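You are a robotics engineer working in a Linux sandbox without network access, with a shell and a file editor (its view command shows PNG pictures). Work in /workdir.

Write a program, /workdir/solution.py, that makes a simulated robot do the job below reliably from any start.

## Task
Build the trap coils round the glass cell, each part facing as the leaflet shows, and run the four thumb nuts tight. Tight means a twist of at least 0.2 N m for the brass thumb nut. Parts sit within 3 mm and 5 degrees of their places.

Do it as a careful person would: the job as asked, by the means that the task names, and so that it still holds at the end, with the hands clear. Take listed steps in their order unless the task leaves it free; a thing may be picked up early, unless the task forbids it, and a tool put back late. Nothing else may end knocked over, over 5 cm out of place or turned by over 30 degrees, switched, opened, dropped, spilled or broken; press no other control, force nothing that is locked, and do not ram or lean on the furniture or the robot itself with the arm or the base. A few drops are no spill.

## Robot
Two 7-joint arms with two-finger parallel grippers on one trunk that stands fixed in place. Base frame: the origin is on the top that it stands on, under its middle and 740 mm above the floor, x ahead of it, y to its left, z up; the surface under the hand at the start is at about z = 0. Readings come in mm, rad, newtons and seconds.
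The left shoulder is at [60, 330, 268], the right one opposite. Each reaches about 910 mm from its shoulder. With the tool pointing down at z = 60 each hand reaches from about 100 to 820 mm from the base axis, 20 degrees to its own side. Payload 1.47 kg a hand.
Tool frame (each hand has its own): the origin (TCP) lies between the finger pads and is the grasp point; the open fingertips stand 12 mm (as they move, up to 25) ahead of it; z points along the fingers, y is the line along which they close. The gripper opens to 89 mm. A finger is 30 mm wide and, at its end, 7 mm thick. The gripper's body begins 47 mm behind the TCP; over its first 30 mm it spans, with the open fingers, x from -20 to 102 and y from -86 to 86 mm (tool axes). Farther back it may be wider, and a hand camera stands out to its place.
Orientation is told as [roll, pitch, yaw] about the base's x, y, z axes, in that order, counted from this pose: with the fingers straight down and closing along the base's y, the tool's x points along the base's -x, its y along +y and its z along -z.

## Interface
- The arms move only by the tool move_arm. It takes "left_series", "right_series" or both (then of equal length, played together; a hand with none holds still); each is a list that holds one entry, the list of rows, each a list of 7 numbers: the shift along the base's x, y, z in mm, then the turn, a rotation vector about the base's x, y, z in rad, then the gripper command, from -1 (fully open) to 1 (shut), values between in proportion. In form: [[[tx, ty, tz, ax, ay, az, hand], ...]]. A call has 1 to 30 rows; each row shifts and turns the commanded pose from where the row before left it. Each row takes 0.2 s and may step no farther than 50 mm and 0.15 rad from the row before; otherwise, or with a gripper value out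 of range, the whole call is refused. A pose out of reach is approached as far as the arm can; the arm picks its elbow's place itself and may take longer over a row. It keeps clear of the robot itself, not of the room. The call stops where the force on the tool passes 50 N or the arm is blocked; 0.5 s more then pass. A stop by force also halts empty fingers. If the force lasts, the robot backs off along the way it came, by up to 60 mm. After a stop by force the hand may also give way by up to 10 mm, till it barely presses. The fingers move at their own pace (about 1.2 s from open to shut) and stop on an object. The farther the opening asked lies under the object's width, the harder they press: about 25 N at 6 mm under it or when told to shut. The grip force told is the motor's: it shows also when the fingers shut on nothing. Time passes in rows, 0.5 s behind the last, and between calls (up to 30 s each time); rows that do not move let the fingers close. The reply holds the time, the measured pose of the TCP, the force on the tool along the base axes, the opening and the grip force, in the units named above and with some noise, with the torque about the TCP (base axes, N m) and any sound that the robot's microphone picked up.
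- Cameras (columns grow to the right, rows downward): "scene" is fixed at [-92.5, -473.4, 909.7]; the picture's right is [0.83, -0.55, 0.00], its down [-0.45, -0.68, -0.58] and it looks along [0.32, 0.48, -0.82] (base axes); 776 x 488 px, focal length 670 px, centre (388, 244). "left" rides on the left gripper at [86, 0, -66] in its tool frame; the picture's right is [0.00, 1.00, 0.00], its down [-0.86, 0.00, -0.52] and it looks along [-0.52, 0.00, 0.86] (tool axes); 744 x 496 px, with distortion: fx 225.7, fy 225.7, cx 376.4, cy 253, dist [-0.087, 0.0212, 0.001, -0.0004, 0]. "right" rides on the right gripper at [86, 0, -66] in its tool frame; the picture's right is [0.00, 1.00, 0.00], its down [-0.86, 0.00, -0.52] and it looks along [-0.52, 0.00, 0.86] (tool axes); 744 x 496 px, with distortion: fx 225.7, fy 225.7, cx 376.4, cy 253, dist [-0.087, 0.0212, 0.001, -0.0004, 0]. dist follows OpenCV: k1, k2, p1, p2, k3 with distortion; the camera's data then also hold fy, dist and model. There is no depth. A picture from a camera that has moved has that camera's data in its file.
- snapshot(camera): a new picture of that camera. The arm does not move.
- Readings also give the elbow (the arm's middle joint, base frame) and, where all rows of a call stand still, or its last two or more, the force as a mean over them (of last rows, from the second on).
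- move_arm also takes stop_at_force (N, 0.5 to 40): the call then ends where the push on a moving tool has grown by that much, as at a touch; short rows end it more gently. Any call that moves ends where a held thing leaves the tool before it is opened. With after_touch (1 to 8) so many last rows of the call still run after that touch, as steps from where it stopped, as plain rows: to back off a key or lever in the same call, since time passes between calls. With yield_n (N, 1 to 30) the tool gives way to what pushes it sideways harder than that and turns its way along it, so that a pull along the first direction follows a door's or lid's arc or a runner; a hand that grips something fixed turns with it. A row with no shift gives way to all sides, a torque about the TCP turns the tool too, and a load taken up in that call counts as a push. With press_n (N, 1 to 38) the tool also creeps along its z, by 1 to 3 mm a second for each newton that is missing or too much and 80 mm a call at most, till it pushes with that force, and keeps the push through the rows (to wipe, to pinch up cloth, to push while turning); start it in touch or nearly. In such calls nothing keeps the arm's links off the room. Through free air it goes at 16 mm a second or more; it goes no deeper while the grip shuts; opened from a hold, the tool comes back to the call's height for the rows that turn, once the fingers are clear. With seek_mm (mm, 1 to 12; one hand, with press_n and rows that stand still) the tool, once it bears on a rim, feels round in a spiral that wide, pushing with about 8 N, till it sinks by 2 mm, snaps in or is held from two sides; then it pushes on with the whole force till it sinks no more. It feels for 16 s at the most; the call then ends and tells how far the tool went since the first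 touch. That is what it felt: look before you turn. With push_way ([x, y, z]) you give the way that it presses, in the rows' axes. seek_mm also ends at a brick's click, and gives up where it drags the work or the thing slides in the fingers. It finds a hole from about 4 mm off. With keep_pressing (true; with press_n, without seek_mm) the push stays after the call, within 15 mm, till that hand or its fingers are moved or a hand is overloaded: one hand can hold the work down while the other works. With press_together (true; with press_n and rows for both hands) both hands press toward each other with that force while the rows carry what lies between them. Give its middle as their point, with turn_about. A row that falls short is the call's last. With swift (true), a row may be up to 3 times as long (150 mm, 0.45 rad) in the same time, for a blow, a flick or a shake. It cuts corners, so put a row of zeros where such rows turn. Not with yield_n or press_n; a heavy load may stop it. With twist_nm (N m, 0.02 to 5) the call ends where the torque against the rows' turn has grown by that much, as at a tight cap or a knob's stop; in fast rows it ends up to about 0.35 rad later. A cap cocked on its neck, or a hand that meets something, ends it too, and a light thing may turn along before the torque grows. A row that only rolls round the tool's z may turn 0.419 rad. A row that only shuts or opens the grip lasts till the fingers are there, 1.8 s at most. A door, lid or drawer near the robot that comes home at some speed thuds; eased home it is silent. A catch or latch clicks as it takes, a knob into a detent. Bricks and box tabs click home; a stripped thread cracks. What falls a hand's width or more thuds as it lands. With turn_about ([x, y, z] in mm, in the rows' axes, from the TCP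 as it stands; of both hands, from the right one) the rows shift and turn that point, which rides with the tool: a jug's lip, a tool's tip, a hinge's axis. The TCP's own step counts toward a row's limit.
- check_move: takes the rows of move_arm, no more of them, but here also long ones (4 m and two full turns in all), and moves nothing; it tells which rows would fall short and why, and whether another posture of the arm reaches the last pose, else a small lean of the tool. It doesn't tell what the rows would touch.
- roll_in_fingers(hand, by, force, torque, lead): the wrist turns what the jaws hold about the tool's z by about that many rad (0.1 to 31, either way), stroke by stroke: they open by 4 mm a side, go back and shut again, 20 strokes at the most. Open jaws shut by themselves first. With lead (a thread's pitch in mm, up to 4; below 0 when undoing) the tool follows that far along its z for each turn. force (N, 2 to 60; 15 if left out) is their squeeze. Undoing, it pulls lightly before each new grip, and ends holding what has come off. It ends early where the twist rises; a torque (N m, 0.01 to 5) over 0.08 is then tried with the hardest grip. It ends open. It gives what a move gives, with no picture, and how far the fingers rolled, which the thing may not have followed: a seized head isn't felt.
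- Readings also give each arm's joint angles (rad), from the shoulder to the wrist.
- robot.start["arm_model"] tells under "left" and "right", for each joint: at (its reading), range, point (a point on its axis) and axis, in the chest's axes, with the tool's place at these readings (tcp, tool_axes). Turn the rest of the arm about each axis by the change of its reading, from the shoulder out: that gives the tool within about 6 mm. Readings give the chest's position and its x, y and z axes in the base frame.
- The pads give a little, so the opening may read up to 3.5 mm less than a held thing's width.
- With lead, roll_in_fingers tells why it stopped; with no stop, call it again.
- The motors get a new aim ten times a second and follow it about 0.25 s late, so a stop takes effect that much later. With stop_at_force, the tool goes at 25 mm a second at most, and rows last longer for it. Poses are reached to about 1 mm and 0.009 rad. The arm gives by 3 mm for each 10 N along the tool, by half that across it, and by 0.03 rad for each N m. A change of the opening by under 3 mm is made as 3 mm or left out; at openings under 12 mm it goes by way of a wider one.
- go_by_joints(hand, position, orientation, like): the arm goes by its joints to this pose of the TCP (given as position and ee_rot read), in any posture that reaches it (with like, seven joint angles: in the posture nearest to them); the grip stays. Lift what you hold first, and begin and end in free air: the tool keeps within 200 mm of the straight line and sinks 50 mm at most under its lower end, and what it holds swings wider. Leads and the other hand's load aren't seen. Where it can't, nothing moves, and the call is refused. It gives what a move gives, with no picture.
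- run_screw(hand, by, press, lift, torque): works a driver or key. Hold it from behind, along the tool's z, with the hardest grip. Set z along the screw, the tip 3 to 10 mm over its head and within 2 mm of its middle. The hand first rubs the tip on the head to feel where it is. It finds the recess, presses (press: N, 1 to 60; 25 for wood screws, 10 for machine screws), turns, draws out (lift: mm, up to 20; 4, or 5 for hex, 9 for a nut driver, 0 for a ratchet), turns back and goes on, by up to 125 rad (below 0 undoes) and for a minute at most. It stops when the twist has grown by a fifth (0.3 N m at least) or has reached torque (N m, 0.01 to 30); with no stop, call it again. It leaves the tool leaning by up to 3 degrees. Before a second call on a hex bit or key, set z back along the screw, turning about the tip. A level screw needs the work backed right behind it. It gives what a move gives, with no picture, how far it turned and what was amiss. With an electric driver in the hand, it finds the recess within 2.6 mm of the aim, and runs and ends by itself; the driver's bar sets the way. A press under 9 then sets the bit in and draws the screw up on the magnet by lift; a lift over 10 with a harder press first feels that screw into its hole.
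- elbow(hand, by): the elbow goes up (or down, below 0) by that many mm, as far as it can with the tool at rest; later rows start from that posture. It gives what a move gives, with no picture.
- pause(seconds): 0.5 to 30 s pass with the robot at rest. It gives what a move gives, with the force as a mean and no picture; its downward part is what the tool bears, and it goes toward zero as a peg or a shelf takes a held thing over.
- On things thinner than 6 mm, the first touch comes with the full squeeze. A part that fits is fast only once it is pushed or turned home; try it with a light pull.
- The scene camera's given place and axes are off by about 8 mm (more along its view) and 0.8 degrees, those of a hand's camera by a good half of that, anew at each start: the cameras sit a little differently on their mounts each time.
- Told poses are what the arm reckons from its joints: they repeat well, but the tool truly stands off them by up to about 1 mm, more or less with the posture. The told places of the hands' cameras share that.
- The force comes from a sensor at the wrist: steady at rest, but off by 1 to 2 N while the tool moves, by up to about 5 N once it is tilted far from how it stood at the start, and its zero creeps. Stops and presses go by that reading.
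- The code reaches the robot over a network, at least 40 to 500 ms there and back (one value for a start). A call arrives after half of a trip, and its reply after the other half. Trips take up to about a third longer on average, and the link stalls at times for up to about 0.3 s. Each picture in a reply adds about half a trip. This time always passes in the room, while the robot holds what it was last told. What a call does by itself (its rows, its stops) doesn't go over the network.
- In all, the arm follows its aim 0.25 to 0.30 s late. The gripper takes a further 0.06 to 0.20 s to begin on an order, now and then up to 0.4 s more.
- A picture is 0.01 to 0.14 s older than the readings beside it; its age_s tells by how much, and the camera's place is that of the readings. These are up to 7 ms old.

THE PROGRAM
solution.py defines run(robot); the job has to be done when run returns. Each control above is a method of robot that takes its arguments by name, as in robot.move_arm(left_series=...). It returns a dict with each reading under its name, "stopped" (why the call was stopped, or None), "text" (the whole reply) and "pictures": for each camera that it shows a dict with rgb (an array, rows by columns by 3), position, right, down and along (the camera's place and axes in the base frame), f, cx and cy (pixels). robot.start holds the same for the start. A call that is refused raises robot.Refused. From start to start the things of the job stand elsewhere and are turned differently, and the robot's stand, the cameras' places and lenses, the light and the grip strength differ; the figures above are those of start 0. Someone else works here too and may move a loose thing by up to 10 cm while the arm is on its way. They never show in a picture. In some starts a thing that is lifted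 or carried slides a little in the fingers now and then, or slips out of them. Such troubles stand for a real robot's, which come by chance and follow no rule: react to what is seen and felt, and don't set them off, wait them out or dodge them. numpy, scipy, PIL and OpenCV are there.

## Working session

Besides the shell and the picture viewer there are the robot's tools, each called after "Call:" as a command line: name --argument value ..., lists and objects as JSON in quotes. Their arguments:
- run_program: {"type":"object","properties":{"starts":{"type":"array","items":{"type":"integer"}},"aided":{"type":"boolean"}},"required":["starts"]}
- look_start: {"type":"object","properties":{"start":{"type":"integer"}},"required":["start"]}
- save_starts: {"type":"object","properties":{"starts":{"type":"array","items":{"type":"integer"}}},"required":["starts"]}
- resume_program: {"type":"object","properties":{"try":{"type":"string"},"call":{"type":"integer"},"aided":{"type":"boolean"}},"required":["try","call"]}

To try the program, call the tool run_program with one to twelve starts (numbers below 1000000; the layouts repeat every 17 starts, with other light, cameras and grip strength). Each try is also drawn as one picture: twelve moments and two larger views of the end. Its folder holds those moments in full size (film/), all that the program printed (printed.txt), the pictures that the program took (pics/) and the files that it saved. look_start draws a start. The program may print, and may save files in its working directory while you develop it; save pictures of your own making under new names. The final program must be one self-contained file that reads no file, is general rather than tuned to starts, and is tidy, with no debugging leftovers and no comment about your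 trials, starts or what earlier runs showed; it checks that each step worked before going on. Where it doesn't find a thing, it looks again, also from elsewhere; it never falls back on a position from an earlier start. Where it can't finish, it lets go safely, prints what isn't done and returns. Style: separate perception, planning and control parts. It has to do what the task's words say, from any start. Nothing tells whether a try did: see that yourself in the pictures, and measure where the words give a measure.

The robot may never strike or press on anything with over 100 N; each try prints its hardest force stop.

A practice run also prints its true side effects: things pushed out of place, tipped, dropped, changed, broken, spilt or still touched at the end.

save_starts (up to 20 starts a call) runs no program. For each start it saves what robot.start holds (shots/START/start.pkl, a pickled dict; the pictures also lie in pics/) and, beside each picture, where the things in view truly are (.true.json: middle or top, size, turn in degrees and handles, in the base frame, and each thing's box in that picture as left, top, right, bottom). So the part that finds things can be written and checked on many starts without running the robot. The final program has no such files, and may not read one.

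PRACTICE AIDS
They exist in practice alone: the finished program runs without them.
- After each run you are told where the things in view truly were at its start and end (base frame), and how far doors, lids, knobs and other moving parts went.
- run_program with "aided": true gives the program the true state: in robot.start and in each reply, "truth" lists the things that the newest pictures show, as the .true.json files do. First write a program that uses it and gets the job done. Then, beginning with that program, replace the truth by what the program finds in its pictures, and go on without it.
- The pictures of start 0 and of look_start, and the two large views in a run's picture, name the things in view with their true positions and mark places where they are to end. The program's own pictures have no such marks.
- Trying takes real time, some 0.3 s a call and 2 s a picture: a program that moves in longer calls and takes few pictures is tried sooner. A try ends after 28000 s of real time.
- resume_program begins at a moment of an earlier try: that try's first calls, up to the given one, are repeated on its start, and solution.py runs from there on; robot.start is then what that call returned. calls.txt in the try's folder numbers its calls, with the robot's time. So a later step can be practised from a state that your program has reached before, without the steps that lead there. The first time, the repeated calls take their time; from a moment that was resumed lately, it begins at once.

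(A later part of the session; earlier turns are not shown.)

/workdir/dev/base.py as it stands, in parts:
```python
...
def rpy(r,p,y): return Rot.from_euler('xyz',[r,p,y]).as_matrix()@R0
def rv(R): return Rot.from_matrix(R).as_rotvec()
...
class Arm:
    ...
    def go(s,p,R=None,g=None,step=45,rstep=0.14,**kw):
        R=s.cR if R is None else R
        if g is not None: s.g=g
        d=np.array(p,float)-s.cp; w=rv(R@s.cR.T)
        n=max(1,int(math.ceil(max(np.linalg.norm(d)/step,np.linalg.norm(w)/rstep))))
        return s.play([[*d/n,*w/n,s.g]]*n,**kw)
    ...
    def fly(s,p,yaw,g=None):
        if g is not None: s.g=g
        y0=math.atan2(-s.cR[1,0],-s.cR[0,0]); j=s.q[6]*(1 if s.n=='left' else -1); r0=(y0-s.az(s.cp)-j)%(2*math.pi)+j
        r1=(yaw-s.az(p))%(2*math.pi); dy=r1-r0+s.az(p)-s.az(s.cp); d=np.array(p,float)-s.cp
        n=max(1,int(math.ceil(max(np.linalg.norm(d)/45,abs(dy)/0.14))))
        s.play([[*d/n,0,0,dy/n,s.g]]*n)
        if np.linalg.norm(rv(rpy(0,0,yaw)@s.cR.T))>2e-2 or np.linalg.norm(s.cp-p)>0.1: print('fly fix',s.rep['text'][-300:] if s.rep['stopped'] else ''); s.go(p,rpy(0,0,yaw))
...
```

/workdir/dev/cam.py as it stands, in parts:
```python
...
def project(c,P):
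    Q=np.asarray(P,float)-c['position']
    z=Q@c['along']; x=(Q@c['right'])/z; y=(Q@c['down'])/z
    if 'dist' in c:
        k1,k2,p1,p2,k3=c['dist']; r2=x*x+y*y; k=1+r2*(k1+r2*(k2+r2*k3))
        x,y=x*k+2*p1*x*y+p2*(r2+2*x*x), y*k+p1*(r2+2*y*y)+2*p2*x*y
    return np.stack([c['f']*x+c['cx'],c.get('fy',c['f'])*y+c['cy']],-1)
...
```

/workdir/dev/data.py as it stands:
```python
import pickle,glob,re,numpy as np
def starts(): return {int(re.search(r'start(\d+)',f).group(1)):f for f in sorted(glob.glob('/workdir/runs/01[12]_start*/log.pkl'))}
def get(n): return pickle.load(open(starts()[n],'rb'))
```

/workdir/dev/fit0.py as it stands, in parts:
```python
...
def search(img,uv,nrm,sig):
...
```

View /workdir/pics/t.png

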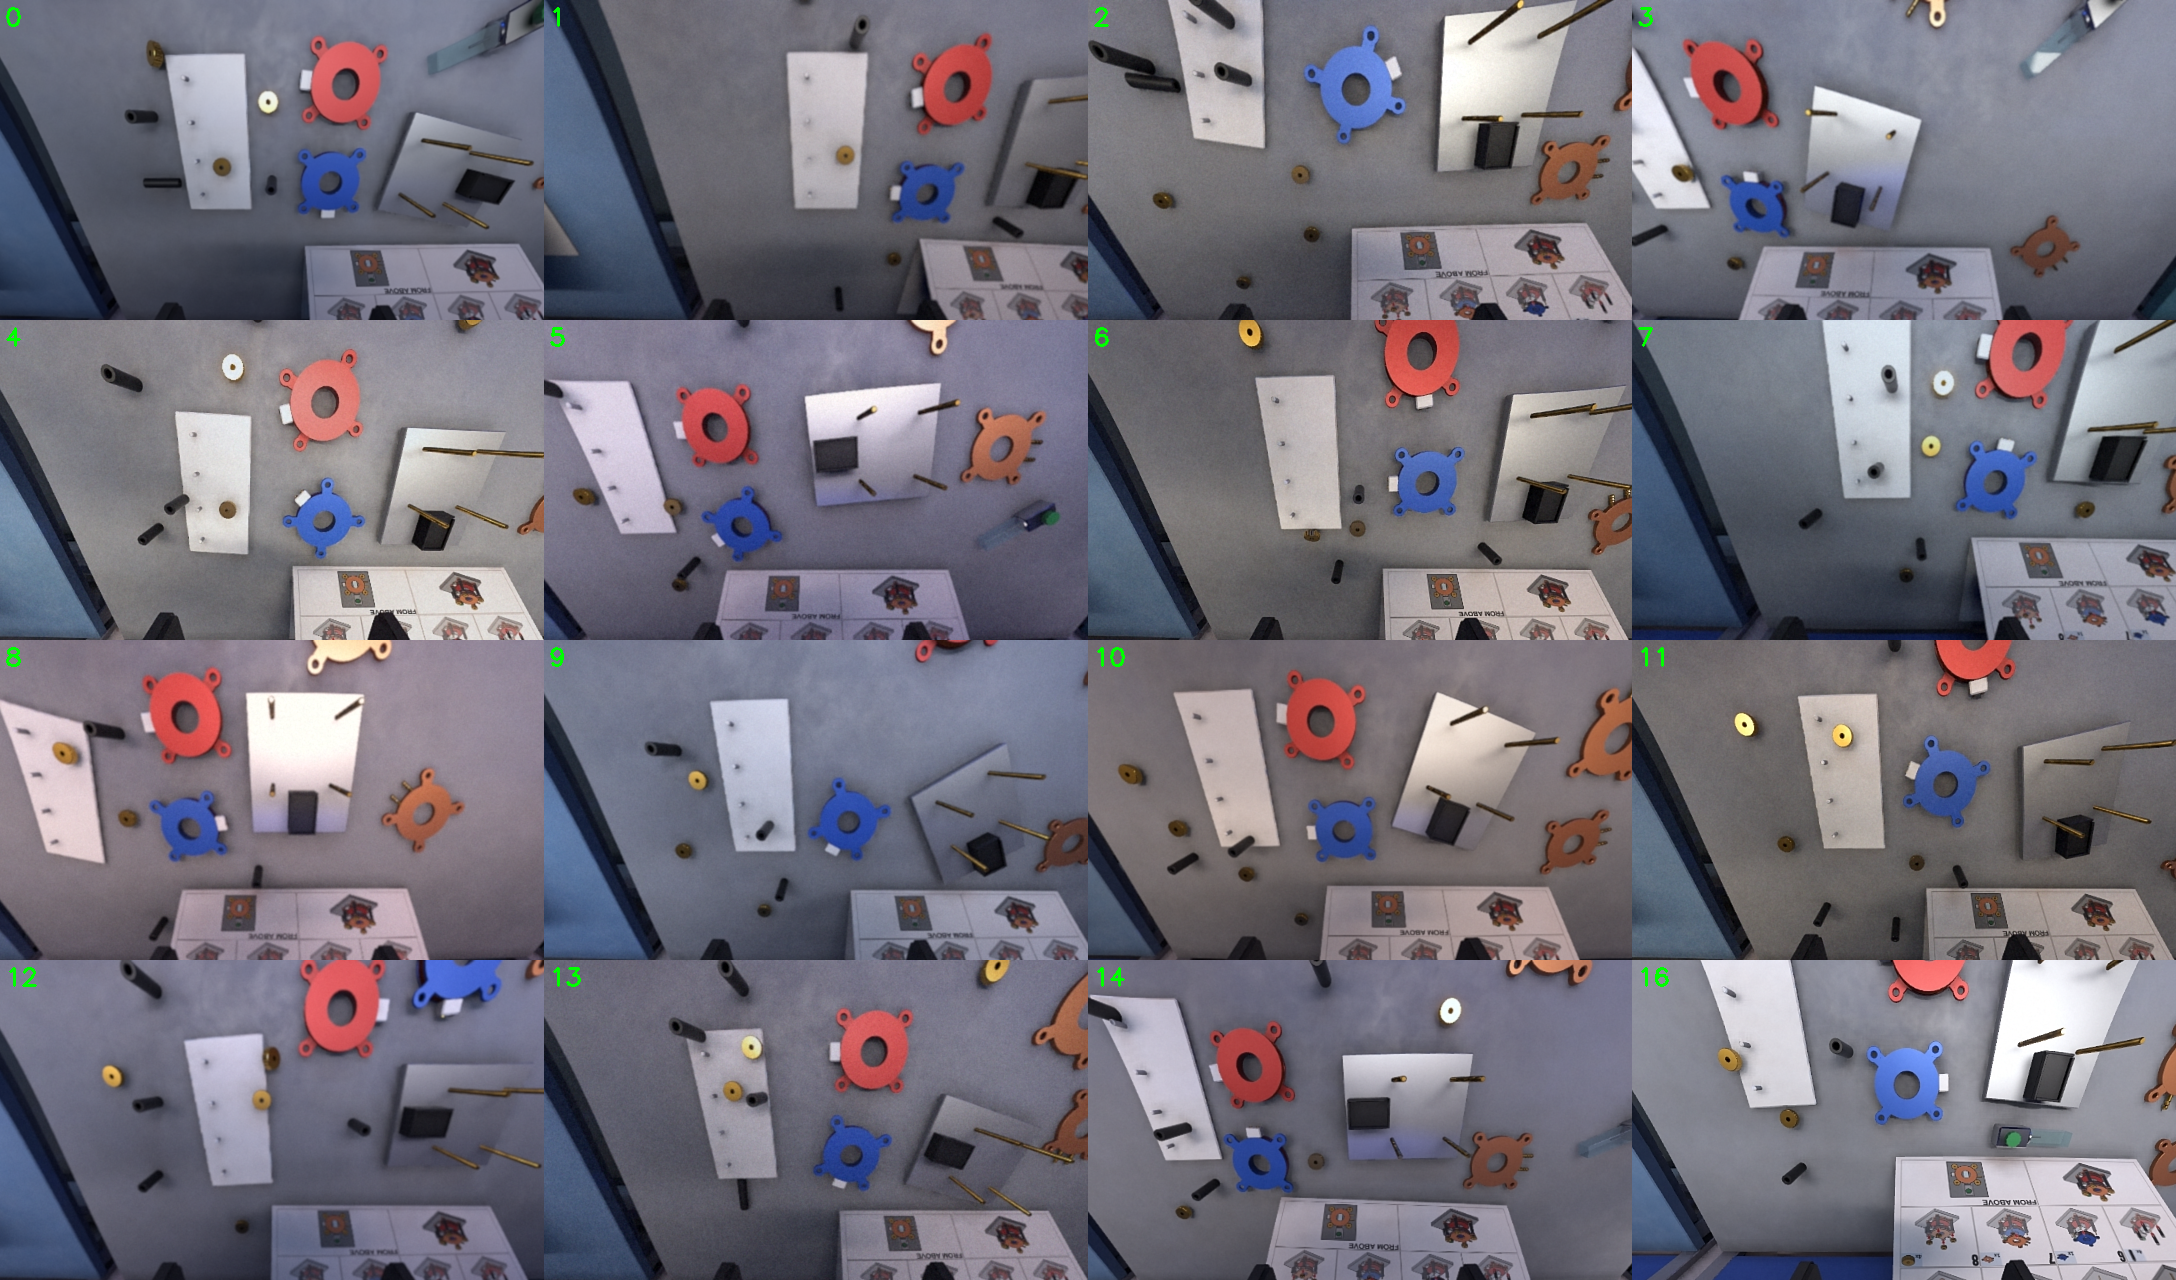

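```bash
cd /workdir/dev && cat > c1.py <<'E'
from data import *
from cam import *
import matplotlib
E
cat > c1.py <<'E'
from data import *
from cam import *
np.set_printoptions(precision=2,suppress=True,linewidth=170)
S={}
def rz(a): a=np.radians(a); return np.array([[np.cos(a),-np.sin(a),0],[np.sin(a),np.cos(a),0],[0,0,1]])
for n in sorted(starts()):
    L,T,_=get(n)
    for tag,arm,rep,p in L:
        for k in ('position','right','down','along','dist'): p[k]=np.array(p[k])
        im=cv2.GaussianBlur(p['rgb'].astype(np.float32),(0,0),1.0)
        gx,gy=np.meshgrid(np.arange(120,500,10),np.arange(-520,520,10)); P=np.stack([gx.ravel(),gy.ravel(),0*gx.ravel()],1)
        uv=project(p,P); Q=P-p['position']; ok=(Q@p['along']>0.5*np.linalg.norm(Q,axis=1))&(uv[:,0]>0)&(uv[:,0]<743)&(uv[:,1]>0)&(uv[:,1]<290)
        ref=np.median(im[uv[ok,1].astype(int),uv[ok,0].astype(int)],0)
        bg=cv2.resize(cv2.medianBlur(cv2.resize(p['rgb'],None,fx=.25,fy=.25,interpolation=cv2.INTER_AREA),25),(744,496)).astype(np.float32)
        def add(k,P):
            uv=project(p,np.array(P)); Q=np.array(P)-p['position']
            ok=(Q@p['along']>0.5*np.linalg.norm(Q,axis=1))&(uv[:,0]>0)&(uv[:,0]<743)&(uv[:,1]>0)&(uv[:,1]<290)&(np.linalg.norm(Q,axis=1)<520)
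            if ok.all():
                c=np.median(im[uv[:,1].round().astype(int),uv[:,0].round().astype(int)],0); b=bg[int(uv[0,1]),int(uv[0,0])]
                l=np.log((c+8)/(ref+8)); S.setdefault(k,[]).append([l[0]-l[1],l[1]-l[2],l.mean(),np.log((c.mean()+8)/(b.mean()+8)),c.mean(),n])
        a=np.arange(8)*np.pi/4; ring=np.stack([np.cos(a),np.sin(a),0*a],1)
        for i in np.flatnonzero(ok)[::150]: add('table',P[i:i+1])
        for t in T:
            c=np.array(t['centre']); R=rz(t['yaw']); nm=t['name']
            if 'plate' in nm: add(nm,c+R@[6.2,0,4]+31*ring)
            elif nm.endswith('coil'): add(nm,c+R@[-4.2,0,9]+31*ring); add('conn',[c+R@[47,0,5]])
            elif 'nut' in nm: add(nm,c+[0,0,7]+7*ring)
            elif 'spacer' in nm: add(nm,[c])
            elif 'cell' in nm: add('knob',[c+R@[0,41,22]]); add('glass',[c+R@[0,-30,0]])
            elif 'board' in nm: add(nm,c-[0,0,4]+31*ring)
            elif 'stand' in nm: add('cradle',[c+R@[0,53,-6]])
            elif 'leaflet' in nm: add('leaflet',[c+R@[x,-96.5+10,-133+20] for x in (-150,-120,0,20,170)])
pickle.dump(S,open('/tmp/S.pkl','wb'))
for k,v in S.items():
    v=np.array(v); print(k,len(v))
    for j,nm in enumerate(['r-g','g-b','lum','loc','abs']): print('   ',nm,np.percentile(v[:,j],[1,5,25,50,75,95,99]))
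E
python3 c1.py
```

```text
table 3247
    r-g [-0.48 -0.12 -0.03 -0.01 -0.    0.33  0.85]
    g-b [-0.58 -0.15 -0.02  0.01  0.04  0.15  0.41]
    lum [-1.23 -0.62 -0.18 -0.02  0.08  0.43  0.63]
    loc [-1.12 -0.45 -0.05  0.    0.04  0.27  0.48]
    abs [ 27.61  58.82  93.44 112.   130.86 183.16 230.06]
cradle 143
    r-g [-0.06 -0.04 -0.01  0.01  0.02  0.05  0.15]
    g-b [-0.19 -0.16 -0.04  0.03  0.07  0.1   0.38]
    lum [-1.57 -1.36 -1.19 -1.03 -0.83 -0.4  -0.24]
    loc [-1.21 -1.15 -1.02 -0.88 -0.65  0.06  0.1 ]
    abs [ 15.55  20.25  28.77  36.45  48.94  77.45 103.34]
red coil 116
    r-g [0.58 0.79 0.85 0.91 0.99 1.1  1.15]
    g-b [-0.12 -0.07  0.09  0.12  0.13  0.15  0.17]
    lum [-0.75 -0.57 -0.38 -0.22 -0.06  0.11  0.18]
    loc [-0.28 -0.2  -0.05  0.08  0.16  0.24  0.27]
    abs [ 58.91  64.28  80.71 105.85 124.78 143.79 159.09]
conn 289
    r-g [-0.35 -0.09 -0.03 -0.01  0.01  0.17  0.67]
    g-b [-0.5  -0.06  0.03  0.06  0.08  0.11  0.14]
    lum [-0.44 -0.12  0.32  0.44  0.55  0.66  0.75]
    loc [-0.27 -0.02  0.42  0.53  0.58  0.7   0.8 ]
    abs [ 78.42 103.84 157.   183.94 212.24 235.98 252.96]
knob 98
    r-g [-0.89 -0.8  -0.69 -0.56 -0.36 -0.08 -0.02]
    g-b [-0.05  0.03  0.32  0.4   0.47  0.54  0.58]
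    lum [-0.92 -0.56 -0.39 -0.29 -0.14  0.13  0.19]
    loc [-0.64 -0.45 -0.32 -0.24 -0.13  0.03  0.17]
    abs [ 44.77  55.25  79.73  91.11 102.94 135.71 151.22]
glass 116
    r-g [-0.26 -0.18 -0.16 -0.14 -0.13 -0.07 -0.02]
    g-b [-0.45 -0.19 -0.06 -0.02  0.01  0.05  0.08]
    lum [-0.23 -0.18 -0.09 -0.02  0.04  0.3   0.54]
    loc [-0.13 -0.11 -0.05  0.01  0.08  0.36  0.42]
    abs [ 85.77  90.19 106.13 114.7  126.12 168.42 220.35]
blue coil 130
    r-g [-0.59 -0.56 -0.49 -0.43 -0.39 -0.3  -0.28]
    g-b [-0.68 -0.65 -0.61 -0.56 -0.52 -0.44 -0.43]
    lum [-0.57 -0.52 -0.41 -0.31 -0.17  0.05  0.21]
    loc [-0.2  -0.15 -0.06  0.02  0.11  0.28  0.45]
    abs [ 64.62  69.8   81.82  94.5  109.38 136.82 149.86]
copper cooling plate 225
    r-g [0.03 0.16 0.36 0.4  0.42 0.44 0.45]
    g-b [0.15 0.2  0.32 0.37 0.41 0.44 0.47]
    lum [-0.6  -0.42 -0.24  0.02  0.24  0.52  0.6 ]
    loc [-0.25 -0.16  0.01  0.13  0.33  0.58  0.66]
    abs [ 63.51  69.76  93.5  125.81 161.42 200.13 227.01]
black spacer 393
    r-g [-0.1  -0.07 -0.03 -0.01  0.01  0.03  0.05]
    g-b [-0.16 -0.11 -0.05 -0.01  0.02  0.07  0.09]
    lum [-1.69 -1.59 -1.41 -1.2  -0.84 -0.08  0.34]
    loc [-1.63 -1.51 -1.35 -1.18 -0.86 -0.22  0.02]
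    abs [ 12.08  15.88  22.66  29.17  44.88 103.14 153.33]
brass thumb nut 387
    r-g [-0.08 -0.02  0.1   0.17  0.21  0.25  0.26]
    g-b [0.04 0.12 0.3  0.52 0.67 0.79 0.82]
    lum [-1.4  -1.19 -0.76 -0.4  -0.09  0.58  0.71]
    loc [-1.18 -0.96 -0.67 -0.4  -0.1   0.45  0.65]
    abs [ 19.73  27.59  51.94  75.37 117.65 221.33 244.24]
leaflet 32
    r-g [-0.04 -0.03  0.    0.02  0.02  0.03  0.03]
    g-b [-0.03 -0.02  0.02  0.03  0.05  0.07  0.09]
    lum [0.09 0.16 0.2  0.27 0.31 0.4  0.46]
    loc [0.12 0.17 0.26 0.33 0.43 0.48 0.5 ]
    abs [124.79 129.97 146.55 151.87 166.22 193.88 225.72]
peg board 102
    r-g [-0.04 -0.03 -0.02 -0.01  0.    0.02  0.02]
    g-b [0.01 0.02 0.05 0.07 0.08 0.1  0.11]
    lum [0.28 0.35 0.43 0.5  0.56 0.61 0.66]
    loc [-0.07 -0.02  0.03  0.11  0.21  0.44  0.47]
    abs [141.78 152.74 178.01 191.03 215.11 230.35 247.87]
```

```bash
cd /workdir/dev && python3 - <<'E'
from data import *
import pprint
L,T,M=get(4)
pprint.pprint(M['right'],width=200)
print(L[12][2]['text'])
import numpy as np
for n in sorted(starts()):
    L,T,M=get(n)
    st=[t for t in T if 'stand' in t['name']][0]['centre']
    for t in T:
        if any(k in t['name'] for k in ('plate','coil','cell','spacer','nut')) and 'leaflet' not in t['name']:
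            c=t['centre']; dl=np.hypot(c[0]-60,c[1]-330); dr=np.hypot(c[0]-60,c[1]+330)
            if min(dl,dr)<230 or np.hypot(c[0],c[1])<200: print(n,t['name'],c,'dl %.0f dr %.0f'%(dl,dr),'stand dl %.0f dr %.0f'%(np.hypot(st[0]-60,st[1]-330),np.hypot(st[0]-60,st[1]+330)))
E
cat ../runs/01*/check.txt | cut -c1-330
```

```text
{'at': [1.40534, -0.5318, -0.89221, 2.26683, -0.42761, 1.25629, -2.41571],
 'axis': [[0.0, 0.0, 1.0], [-0.9864, 0.1647, 0.0], [-0.0835, -0.5002, 0.8619], [-0.5087, 0.7651, 0.3948], [0.7111, 0.6319, -0.3083], [-0.6642, 0.7476, 0.0004], [0.0005, 0.001, -1.0]],
 'point': [[60.0, -330.0, 0.0], [60.0, -330.0, 0.0], [35.5, -476.6, 252.6], [80.5, -455.3, 269.3], [361.7, -248.5, 230.7], [361.7, -248.5, 230.7], [418.5, -197.9, 133.8]],
 'range': [[-3.05433, 3.05433], [-2.02458, 2.05949], [-3.05433, 3.05433], [-0.05236, 3.15905], [-3.05433, 3.05433], [-1.65806, 3.10669], [-3.05433, 3.05433]],
 'slides': [False, False, False, False, False, False, False],
 'tcp': [418.6, -197.7, -16.0],
 'tool_axes': [[-1.0, -0.0005, -0.0005], [-0.0005, 1.0, 0.001], [0.0005, 0.001, -1.0]]}
clock: 70.2
left_position: [331.1, 558.9, 300.6]
left_ee_rot: [0.005, 0.0, -3.083]
left_ft_force: [-0.1, 0.1, 0.3]
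left_mean force: [-0.16, 0.14, 0.15]
left_ft_torque: [0.0, 0.0, 0.0]
left_gripper_width: 88.8
left_finger_force: 0.1
left_joint angles: [-0.037, -0.503, -0.534, 2.232, -0.25, 1.36, -0.403]
left_elbow: [-42.0, 353.1, 546.9]
right_position: [279.4, -150.3, 300.1]
right_ee_rot: [-0.003, 0.002, -3.14]
right_ft_force: [0.6, -0.3, 0.2]
right_mean force: [0.59, -0.23, 0.14]
right_ft_torque: [0.03, 0.08, 0.01]
right_gripper_width: 88.8
right_finger_force: 0.0
right_joint angles: [0.695, -0.682, -0.007, 2.423, -0.003, 1.396, 0.688]
right_elbow: [-50.0, -422.1, 529.2]
right joints allow a turn about the tool's z of: [3.316, -5.236]
chest position: [-0.1, 0.1, 268.0]
chest axes: [[1.0, 0.0, 0.0], [0.0, 1.0, 0.0], [0.0, 0.0, 1.0]]
0 copper cooling plate [80.0, 182.0, 4.0] dl 149 dr 512 stand dl 389 dr 543
0 black spacer [103.0, -45.0, 29.0] dl 377 dr 288 stand dl 389 dr 543
0 brass thumb nut [134.0, -88.0, 8.0] dl 424 dr 253 stand dl 389 dr 543
0 brass thumb nut [235.0, -305.0, 11.0] dl 659 dr 177 stand dl 389 dr 543
1 copper cooling plate [223.0, 419.0, 4.0] dl 186 dr 767 stand dl 310 dr 598
1 black spacer [140.0, 137.0, 29.0] dl 209 dr 474 stand dl 310 dr 598
1 brass thumb nut [173.0, -172.0, 8.0] dl 515 dr 194 stand dl 310 dr 598
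1 brass thumb nut [92.0, -225.0, 8.0] dl 556 dr 110 stand dl 310 dr 598
2 copper cooling plate [241.0, 238.0, 4.0] dl 203 dr 596 stand dl 392 dr 422
2 red coil [100.0, -133.0, 10.0] dl 465 dr 201 stand dl 392 dr 422
2 black spacer [218.0, -307.0, 37.0] dl 656 dr 160 stand dl 392 dr 422
2 black spacer [256.0, -427.0, 29.0] dl 782 dr 219 stand dl 392 dr 422
2 black spacer [275.0, -300.0, 37.0] dl 666 dr 217 stand dl 392 dr 422
3 copper cooling plate [156.0, -126.0, 4.0] dl 466 dr 225 stand dl 641 dr 337
3 red coil [275.0, -389.0, 10.0] dl 750 dr 223 stand dl 641 dr 337
3 black spacer [205.0, -484.0, 29.0] dl 827 dr 212 stand dl 641 dr 337
3 brass thumb nut [164.0, -299.0, 8.0] dl 638 dr 109 stand dl 641 dr 337
4 copper cooling plate [228.0, 279.0, 4.0] dl 176 dr 632 stand dl 400 dr 537
4 glass vacuum cell [248.0, 458.0, 22.0] dl 227 dr 810 stand dl 400 dr 537
4 black spacer [184.0, -172.0, 29.0] dl 517 dr 201 stand dl 400 dr 537
4 black spacer [250.0, -334.0, 29.0] dl 691 dr 190 stand dl 400 dr 537
4 brass thumb nut [185.0, 74.0, 8.0] dl 285 dr 423 stand dl 400 dr 537
4 brass thumb nut [128.0, -227.0, 8.0] dl 561 dr 123 stand dl 400 dr 537
4 brass thumb nut [238.0, -203.0, 8.0] dl 562 dr 219 stand dl 400 dr 537
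5 copper cooling plate [142.0, -18.0, 4.0] dl 358 dr 323 stand dl 479 dr 367
5 black spacer [167.0, -492.0, 29.0] dl 829 dr 194 stand dl 479 dr 367
5 black spacer [178.0, -237.0, 29.0] dl 579 dr 150 stand dl 479 dr 367
5 brass thumb nut [136.0, -432.0, 8.0] dl 766 dr 127 stand dl 479 dr 367
6 copper cooling plate [239.0, 319.0, 4.0] dl 179 dr 673 stand dl 348 dr 521
6 black spacer [120.0, -159.0, 29.0] dl 493 dr 181 stand dl 348 dr 521
6 brass thumb nut [170.0, 134.0, 8.0] dl 225 dr 477 stand dl 348 dr 521
6 brass thumb nut [195.0, -290.0, 8.0] dl 635 dr 141 stand dl 348 dr 521
7 glass vacuum cell [125.0, 200.0, 22.0] dl 145 dr 534 stand dl 288 dr 517
8 copper cooling plate [161.0, -60.0, 4.0] dl 403 dr 288 stand dl 514 dr 345
8 red coil [263.0, -264.0, 10.0] dl 628 dr 213 stand dl 514 dr 345
8 black spacer [275.0, -360.0, 29.0] dl 723 dr 217 stand dl 514 dr 345
8 black spacer [158.0, -496.0, 29.0] dl 832 dr 193 stand dl 514 dr 345
8 brass thumb nut [169.0, -220.0, 8.0] dl 561 dr 155 stand dl 514 dr 345
8 brass thumb nut [90.0, -232.0, 8.0] dl 563 dr 102 stand dl 514 dr 345
9 copper cooling plate [155.0, 227.0, 4.0] dl 140 dr 565 stand dl 408 dr 533
9 red coil [134.0, 5.0, 10.0] dl 333 dr 343 stand dl 408 dr 533
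9 glass vacuum cell [241.0, 453.0, 22.0] dl 219 dr 804 stand dl 408 dr 533
9 black spacer [156.0, -312.0, 29.0] dl 649 dr 98 stand dl 408 dr 533
9 brass thumb nut [91.0, -163.0, 8.0] dl 494 dr 170 stand dl 408 dr 533
10 glass vacuum cell [120.0, 74.0, 22.0] dl 263 dr 408 stand dl 450 dr 423
10 black spacer [132.0, -405.0, 29.0] dl 739 dr 104 stand dl 450 dr 423
10 black spacer [59.0, -110.0, 29.0] dl 440 dr 220 stand dl 450 dr 423
11 copper cooling plate [70.0, 153.0, 4.0] dl 177 dr 483 stand dl 383 dr 516
11 red coil [183.0, -78.0, 10.0] dl 426 dr 280 stand dl 383 dr 516
11 glass vacuum cell [227.0, 350.0, 22.0] dl 168 dr 700 stand dl 383 dr 516
11 black spacer [185.0, -170.0, 29.0] dl 515 dr 203 stand dl 383 dr 516
11 brass thumb nut [265.0, -372.0, 8.0] dl 731 dr 209 stand dl 383 dr 516
12 copper cooling plate [157.0, 195.0, 4.0] dl 166 dr 534 stand dl 375 dr 532
12 glass vacuum cell [202.0, 404.0, 22.0] dl 160 dr 748 stand dl 375 dr 532
12 blue coil [187.0, 54.0, 10.0] dl 304 dr 404 stand dl 375 dr 532
12 black spacer [218.0, -302.0, 29.0] dl 651 dr 160 stand dl 375 dr 532
13 copper cooling plate [219.0, 198.0, 4.0] dl 207 dr 551 stand dl 427 dr 549
13 black spacer [204.0, -252.0, 29.0] dl 600 dr 164 stand dl 427 dr 549
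13 black spacer [252.0, -313.0, 37.0] dl 671 dr 193 stand dl 427 dr 549
13 brass thumb nut [187.0, 51.0, 8.0] dl 307 dr 402 stand dl 427 dr 549
13 brass thumb nut [270.0, -243.0, 16.0] dl 610 dr 227 stand dl 427 dr 549
13 brass thumb nut [87.0, -9.0, 8.0] dl 340 dr 322 stand dl 427 dr 549
14 copper cooling plate [142.0, 69.0, 4.0] dl 274 dr 407 stand dl 508 dr 372
14 red coil [287.0, -310.0, 10.0] dl 679 dr 228 stand dl 508 dr 372
14 black spacer [192.0, -198.0, 29.0] dl 544 dr 187 stand dl 508 dr 372
14 black spacer [224.0, -471.0, 37.0] dl 818 dr 216 stand dl 508 dr 372
14 brass thumb nut [124.0, -435.0, 8.0] dl 768 dr 123 stand dl 508 dr 372
16 red coil [171.0, -129.0, 10.0] dl 472 dr 230 stand dl 351 dr 413
16 black spacer [-10.0, -237.0, 29.0] dl 571 dr 116 stand dl 351 dr 413
16 black spacer [66.0, -143.0, 29.0] dl 473 dr 187 stand dl 351 dr 413
16 brass thumb nut [120.0, 59.0, 8.0] dl 278 dr 394 stand dl 351 dr 413
16 brass thumb nut [5.0, -189.0, 8.0] dl 522 dr 151 stand dl 351 dr 413
16 brass thumb nut [278.0, -388.0, 16.0] dl 750 dr 226 stand dl 351 dr 413
[-10.0, -237.0, 29.0] right 0 1.1 {'stopped': None, 'right hand would fall short': "row 2, 3 (row 2: the arm would meet the robot's body; short by 122.0 mm and 0.576 rad; no clear posture reaches the last pose from here)", 'pictures': {}}
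[-10.0, -237.0, 29.0] right 1.57 1.2 {'stopped': None, 'right hand would fall short': "row 2, 3 (row 2: the arm would meet the robot's body; short by 112.0 mm and 0.803 rad; no clear posture reaches the last pose from here; it does with the tool turned by [0.0, -0.262, 0.0] rad about the base axes)", 'pictures': {}}
[-10.0, -237.0, 29.0] right 3.14 0.9 {'stopped': None, 'right hand would fall short': "row 2, 3 (row 2: the arm would meet the robot's body; short by 132.0 mm and 0.0 rad; no clear posture reaches the last pose from here)", 'pictures': {}}
[-10.0, -237.0, 29.0] right 4.71 1.1 {'stopped': None, 'right hand would fall short': "row 2, 3 (row 2: the arm would meet the robot's body; short by 72.0 mm and 0.175 rad; no clear posture reaches the last pose from here; it does with the tool turned by [0.0, -0.262, 0.0] rad about the base axes)", 'pictures': {}}
[-10.0, -237.0, 29.0] left 0 1.5 {'stopped': None, 'left hand would fall short': 'row 2, 3 (row 2: the arm would meet the other arm; short by 249.0 mm and 1.187 rad; no clear posture reaches the last pose from here)', 'pictures': {}}
[-10.0, -237.0, 29.0] left 1.57 1.3 {'stopped': None, 'left hand would fall short': 'row 2, 3 (row 2: the arm would meet the other arm; short by 226.0 mm and 0.559 rad; no clear posture reaches the last pose from here; it does with the tool turned by [0.0, -0.262, 0.0] rad about the base axes)', 'pictures': {}}
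[-10.0, -237.0, 29.0] left 3.14 1.3 {'stopped': None, 'left hand would fall short': 'row 2, 3 (row 2: the arm would meet the other arm; short by 203.0 mm and 0.017 rad; no clear posture reaches the last pose from here)', 'pictures': {}}
[-10.0, -237.0, 29.0] left 4.71 2.1 {'stopped': None, 'left hand would fall short': 'row 2, 3 (row 2: the arm would meet the other arm; short by 210.0 mm and 1.501 rad; no clear posture reaches the last pose from here; it does with the tool turned by [0.0, -0.262, 0.0] rad about the base axes)', 'pictures': {}}
[66.0, -143.0, 29.0] right 0 1.3 {'stopped': None, 'every row is in reach': '', 'pictures': {}}
[66.0, -143.0, 29.0] right 1.57 1.1 {'stopped': None, 'right hand would fall short': "row 3 (row 3: the arm would meet the robot's body; short by 35.0 mm and 0.0 rad; another posture of the arm reaches the last pose)", 'pictures': {}}
[66.0, -143.0, 29.0] right 3.14 1.3 {'stopped': None, 'every row is in reach': '', 'pictures': {}}
[66.0, -143.0, 29.0] right 4.71 1.2 {'stopped': None, 'every row is in reach': '', 'pictures': {}}
[66.0, -143.0, 29.0] left 0 1.7 {'stopped': None, 'left hand would fall short': 'row 2, 3 (row 2: the arm would meet the other arm; short by 152.0 mm and 1.012 rad; another posture of the arm reaches the last pose)', 'pictures': {}}
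[66.0, -143.0, 29.0] left 1.57 1.4 {'stopped': None, 'left hand would fall short': 'row 2, 3 (row 2: the arm would meet the other arm; short by 86.0 mm and 0.297 rad; another posture of the arm reaches the last pose)', 'pictures': {}}
[66.0, -143.0, 29.0] left 3.14 1.0 {'stopped': None, 'left hand would fall short': 'row 2, 3 (row 2: the arm would meet the other arm; short by 90.0 mm and 0.0 rad; another posture of the arm reaches the last pose)', 'pictures': {}}
[66.0, -143.0, 29.0] left 4.71 1.3 {'stopped': None, 'left hand would fall short': "row 2 (row 2: the arm would meet the robot's body; short by 40.0 mm and 0.122 rad; another posture of the arm reaches the last pose)", 'pictures': {}}
[5.0, -189.0, 8.0] right 0 1.2 {'stopped': None, 'right hand would fall short': 'row 3 (row 3: joint 2, 4 at its end (1 is at the shoulder); short by 52.0 mm and 0.0 rad; no clear posture reaches the last pose from here; it does with the tool turned by [-0.262, 0.0, 0.0] rad about the base axes)', 'pictures': {}}
[5.0, -189.0, 8.0] right 1.57 2.0 {'stopped': None, 'right hand would fall short': "row 2, 3 (row 2: the arm would meet the robot's body; short by 34.0 mm and 0.262 rad; no clear posture reaches the last pose from here; it does with the tool turned by [-0.192, -0.192, 0.0] rad about the base axes)", 'pictures': {}}
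[5.0, -189.0, 8.0] right 3.14 1.3 {'stopped': None, 'right hand would fall short': "row 2, 3 (row 2: the arm would meet the robot's body; short by 42.0 mm and 0.0 rad; no clear posture reaches the last pose from here; it does with the tool turned by [0.0, -0.262, 0.0] rad about the base axes)", 'pictures': {}}
[5.0, -189.0, 8.0] right 4.71 1.4 {'stopped': None, 'right hand would fall short': 'row 3 (row 3: joint 2, 4 at its end (1 is at the shoulder); short by 52.0 mm and 0.0 rad; another posture of the arm reaches the last pose)', 'pictures': {}}
[5.0, -189.0, 8.0] left 0 1.9 {'stopped': None, 'left hand would fall short': 'row 2, 3 (row 2: the arm would meet the other arm; short by 222.0 mm and 1.152 rad; no clear posture reaches the last pose from here; it does with the tool turned by [-0.262, 0.0, 0.0] rad about the base axes)', 'pictures': {}}
[5.0, -189.0, 8.0] left 1.57 1.2 {'stopped': None, 'left hand would fall short': 'row 2, 3 (row 2: the arm would meet the other arm; short by 148.0 mm and 0.401 rad; no clear posture reaches the last pose from here; it does with the tool turned by [-0.192, -0.192, 0.0] rad about the base axes)', 'pictures': {}}
[5.0, -189.0, 8.0] left 3.14 1.1 {'stopped': None, 'left hand would fall short': 'row 2, 3 (row 2: the arm would meet the other arm; short by 173.0 mm and 0.017 rad; no clear posture reaches the last pose from here; it does with the tool turned by [-0.192, -0.192, 0.0] rad about the base axes)', 'pictures': {}}
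[5.0, -189.0, 8.0] left 4.71 1.5 {'stopped': None, 'left hand would fall short': 'row 2, 3 (row 2: the arm would meet the other arm; short by 184.0 mm and 1.431 rad; another posture of the arm reaches the last pose)', 'pictures': {}}
[59.0, -110.0, 29.0] right 0 0.8 {'stopped': None, 'every row is in reach': '', 'pictures': {}}
[59.0, -110.0, 29.0] right 1.57 0.2 {'stopped': None, 'every row is in reach': '', 'pictures': {}}
[59.0, -110.0, 29.0] right 3.14 0.8 {'stopped': None, 'every row is in reach': '', 'pictures': {}}
[59.0, -110.0, 29.0] right 4.71 0.9 {'stopped': None, 'every row is in reach': '', 'pictures': {}}
[59.0, -110.0, 29.0] left 0 1.1 {'stopped': None, 'left hand would fall short': 'row 2, 3 (row 2: the arm would meet the other arm; short by 106.0 mm and 0.681 rad; another posture of the arm reaches the last pose)', 'pictures': {}}
[59.0, -110.0, 29.0] left 1.57 1.0 {'stopped': None, 'left hand would fall short': 'row 2, 3 (row 2: the arm would meet the other arm; short by 53.0 mm and 0.175 rad; another posture of the arm reaches the last pose)', 'pictures': {}}
[59.0, -110.0, 29.0] left 3.14 0.9 {'stopped': None, 'left hand would fall short': 'row 2, 3 (row 2: the arm would meet the other arm; short by 49.0 mm and 0.0 rad; another posture of the arm reaches the last pose)', 'pictures': {}}
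[59.0, -110.0, 29.0] left 4.71 1.3 {'stopped': None, 'every row is in reach': '', 'pictures': {}}
```

```bash
cd /workdir/dev && cat > e2.py <<'E'
import re
def run(robot):
    L=Arm(robot,'left'); A=Arm(robot,'right')
    for a in (L,A): a.go([a.p[0],a.p[1],max(300,a.p[2])],rpy(0,0,0))
    L.fly([330,560,300],1.2)
    out=open('check.txt','w')
    for az in (0,65,-50):
        u=np.array([math.cos(math.radians(az)),math.sin(math.radians(az)),0])
        for rho in (180,120,60):
            yaw=math.radians(az+rho); A.fly(np.array([60,-330,260])+330*u,yaw)
            for lean in (0,15,30,45):
                if rho!=180 and lean in(15,45): continue
                s=1 if rho>90 else -1
                R=rpy(0,0,yaw)@Rot.from_euler('y',-s*lean,degrees=True).as_matrix()
                if (R[:,2]@u)>0.01: R=rpy(0,0,yaw)@Rot.from_euler('y',s*lean,degrees=True).as_matrix()
                res=[]
                for z in (29,63,110,160,220):
                    rows=[[0,0,z-260,*rv(R@A.cR.T),0.1],[*(-70*u),0,0,0,0.1]]+[[*(-10*u),0,0,0,0.1]]*18
                    r=robot.check_move(right_series=[[[float(v) for v in w] for w in rows]])
                    t=r.get('right hand would fall short')
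                    if not t: res.append(f'{z}:<80'); continue
                    m=re.search(r'\(row (\d+): ([^;]*);',t)
                    res.append(f"{z}:{260-10*(int(m.group(1))-3)} {m.group(2).replace('the arm would meet the robot','')[:12]}")
                print(az,rho,lean,res,file=out,flush=True)
    print(t)
E
cat base.py e2.py > ../solution.py
```

```text
(no output)
```

Call:
run_program --starts '[4]'

```text
start 4: the program ran to its end; ended at 50 s after 132 calls; force stops 0; side effects: none; picture: runs/013_start4/film.png
truly, at the start (base frame, mm): coil stand middle [385.0, 97.0, 57.0], turned -90.0 degrees; copper cooling plate middle [228.0, 279.0, 4.0], turned 11.0 degrees; red coil middle [276.0, -92.0, 10.0], turned -75.0 degrees; glass vacuum cell middle [248.0, 458.0, 22.0], turned 83.0 degrees; blue coil middle [430.0, -77.0, 10.0], turned -134.0 degrees; copper cooling plate middle [405.0, 345.0, 4.0], turned -92.0 degrees; black spacer middle [399.0, -294.0, 37.0], turned -158.0 degrees; black spacer middle [184.0, -172.0, 29.0], turned -98.0 degrees; black spacer middle [250.0, -334.0, 29.0], turned -23.0 degrees; black spacer middle [448.0, -351.0, 29.0], turned 1.0 degrees; brass thumb nut middle [185.0, 74.0, 8.0], turned -90.0 degrees; brass thumb nut middle [415.0, -225.0, 16.0], turned -13.0 degrees; brass thumb nut middle [128.0, -227.0, 8.0], turned -53.0 degrees; brass thumb nut middle [238.0, -203.0, 8.0], turned -78.0 degrees; peg board middle [390.0, -243.0, 12.0], turned -94.0 degrees; coil leaflet middle [619.0, 90.0, 133.0], turned -90.0 degrees
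truly, at the end (base frame, mm): coil stand middle [385.0, 97.0, 57.0], turned -90.0 degrees; copper cooling plate middle [228.0, 279.0, 4.0], turned 11.0 degrees; red coil middle [276.0, -92.0, 10.0], turned -75.0 degrees; glass vacuum cell middle [248.0, 458.0, 22.0], turned 83.0 degrees; blue coil middle [430.0, -77.0, 10.0], turned -134.0 degrees; copper cooling plate middle [405.0, 345.0, 4.0], turned -92.0 degrees; black spacer middle [399.0, -294.0, 37.0], turned -158.0 degrees; black spacer middle [184.0, -172.0, 29.0], turned -98.0 degrees; black spacer middle [250.0, -334.0, 29.0], turned -23.0 degrees; black spacer middle [448.0, -351.0, 29.0], turned 1.0 degrees; brass thumb nut middle [185.0, 74.0, 8.0], turned -90.0 degrees; brass thumb nut middle [415.0, -225.0, 16.0], turned -13.0 degrees; brass thumb nut middle [128.0, -227.0, 8.0], turned -53.0 degrees; brass thumb nut middle [238.0, -203.0, 8.0], turned -78.0 degrees; splitter cube middle [239.0, -832.0, 45.0], turned -90.0 degrees; mirror mount middle [171.0, -832.0, 49.0], turned -90.0 degrees
row 17, 18, 19, 20 (row 17: the arm would meet the robot's body; short by 6.0 mm and 0.0 rad; no clear posture reaches the last pose from here)
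```

```bash
cd /workdir && cat runs/013*/check.txt
```

```text
0 180 0 ['29:180 joint 4 at i', '63:170 joint 4 at i', '110:130 joint 2, 4 a', "160:130 's body", "220:120 's body"]
0 180 15 ["29:120 's body", "63:110 's body", "110:100 's body", "160:110 's body", '220:<80']
0 180 30 ["29:90 's body", "63:90 's body", '110:<80', '160:<80', '220:<80']
0 180 45 ["29:90 's body", "63:90 's body", '110:<80', '160:<80', '220:<80']
0 120 0 ['29:180 joint 4 at i', '63:170 joint 4 at i', "110:140 's body", "160:130 's body", "220:150 's body"]
0 120 30 ["29:140 's body", "63:140 's body", "110:130 's body", "160:130 's body", "220:120 's body"]
0 60 0 ['29:180 joint 4 at i', '63:170 joint 4 at i', "110:140 's body", "160:130 's body", "220:140 's body"]
0 60 30 ["29:140 's body", "63:140 's body", "110:130 's body", "160:130 's body", "220:120 's body"]
65 180 0 ['29:180 joint 4 at i', '63:160 joint 2, 4 a', '110:130 joint 2, 4 a', "160:130 's body", "220:120 's body"]
65 180 15 ["29:120 's body", "63:100 's body", "110:100 's body", "160:110 's body", '220:<80']
65 180 30 ["29:90 's body", "63:90 's body", '110:<80', '160:<80', '220:<80']
65 180 45 ["29:90 's body", "63:90 's body", '110:<80', '160:<80', '220:<80']
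65 120 0 ['29:180 joint 4 at i', '63:160 joint 2, 4 a', '110:130 joint 2, 4 a', "160:130 's body", "220:140 's body"]
65 120 30 ["29:130 's body", "63:130 's body", "110:120 's body", "160:120 's body", "220:120 's body"]
65 60 0 ['29:180 joint 4 at i', '63:170 joint 4 at i', "110:140 's body", "160:140 's body", "220:130 's body"]
65 60 30 ["29:130 's body", "63:140 's body", "110:120 's body", "160:120 's body", "220:130 's body"]
-50 180 0 ['29:180 joint 4 at i', '63:160 joint 2, 4 a', '110:130 joint 2, 4 a', "160:140 's body", "220:120 's body"]
-50 180 15 ["29:110 's body", "63:110 's body", "110:100 's body", "160:110 's body", '220:<80']
-50 180 30 ["29:90 's body", "63:90 's body", '110:<80', '160:<80', '220:<80']
-50 180 45 ["29:90 's body", "63:90 's body", '110:<80', '160:<80', '220:<80']
-50 120 0 ["29:190 's body", '63:160 joint 2, 4 a', '110:130 joint 2, 4 a', "160:130 's body", "220:140 's body"]
-50 120 30 ["29:130 's body", "63:130 's body", "110:130 's body", "160:130 's body", "220:120 's body"]
-50 60 0 ['29:180 joint 4 at i', '63:160 joint 2, 4 a', "110:140 's body", "160:130 's body", "220:140 's body"]
-50 60 30 ["29:130 's body", "63:130 's body", "110:130 's body", "160:130 's body", "220:120 's body"]
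```

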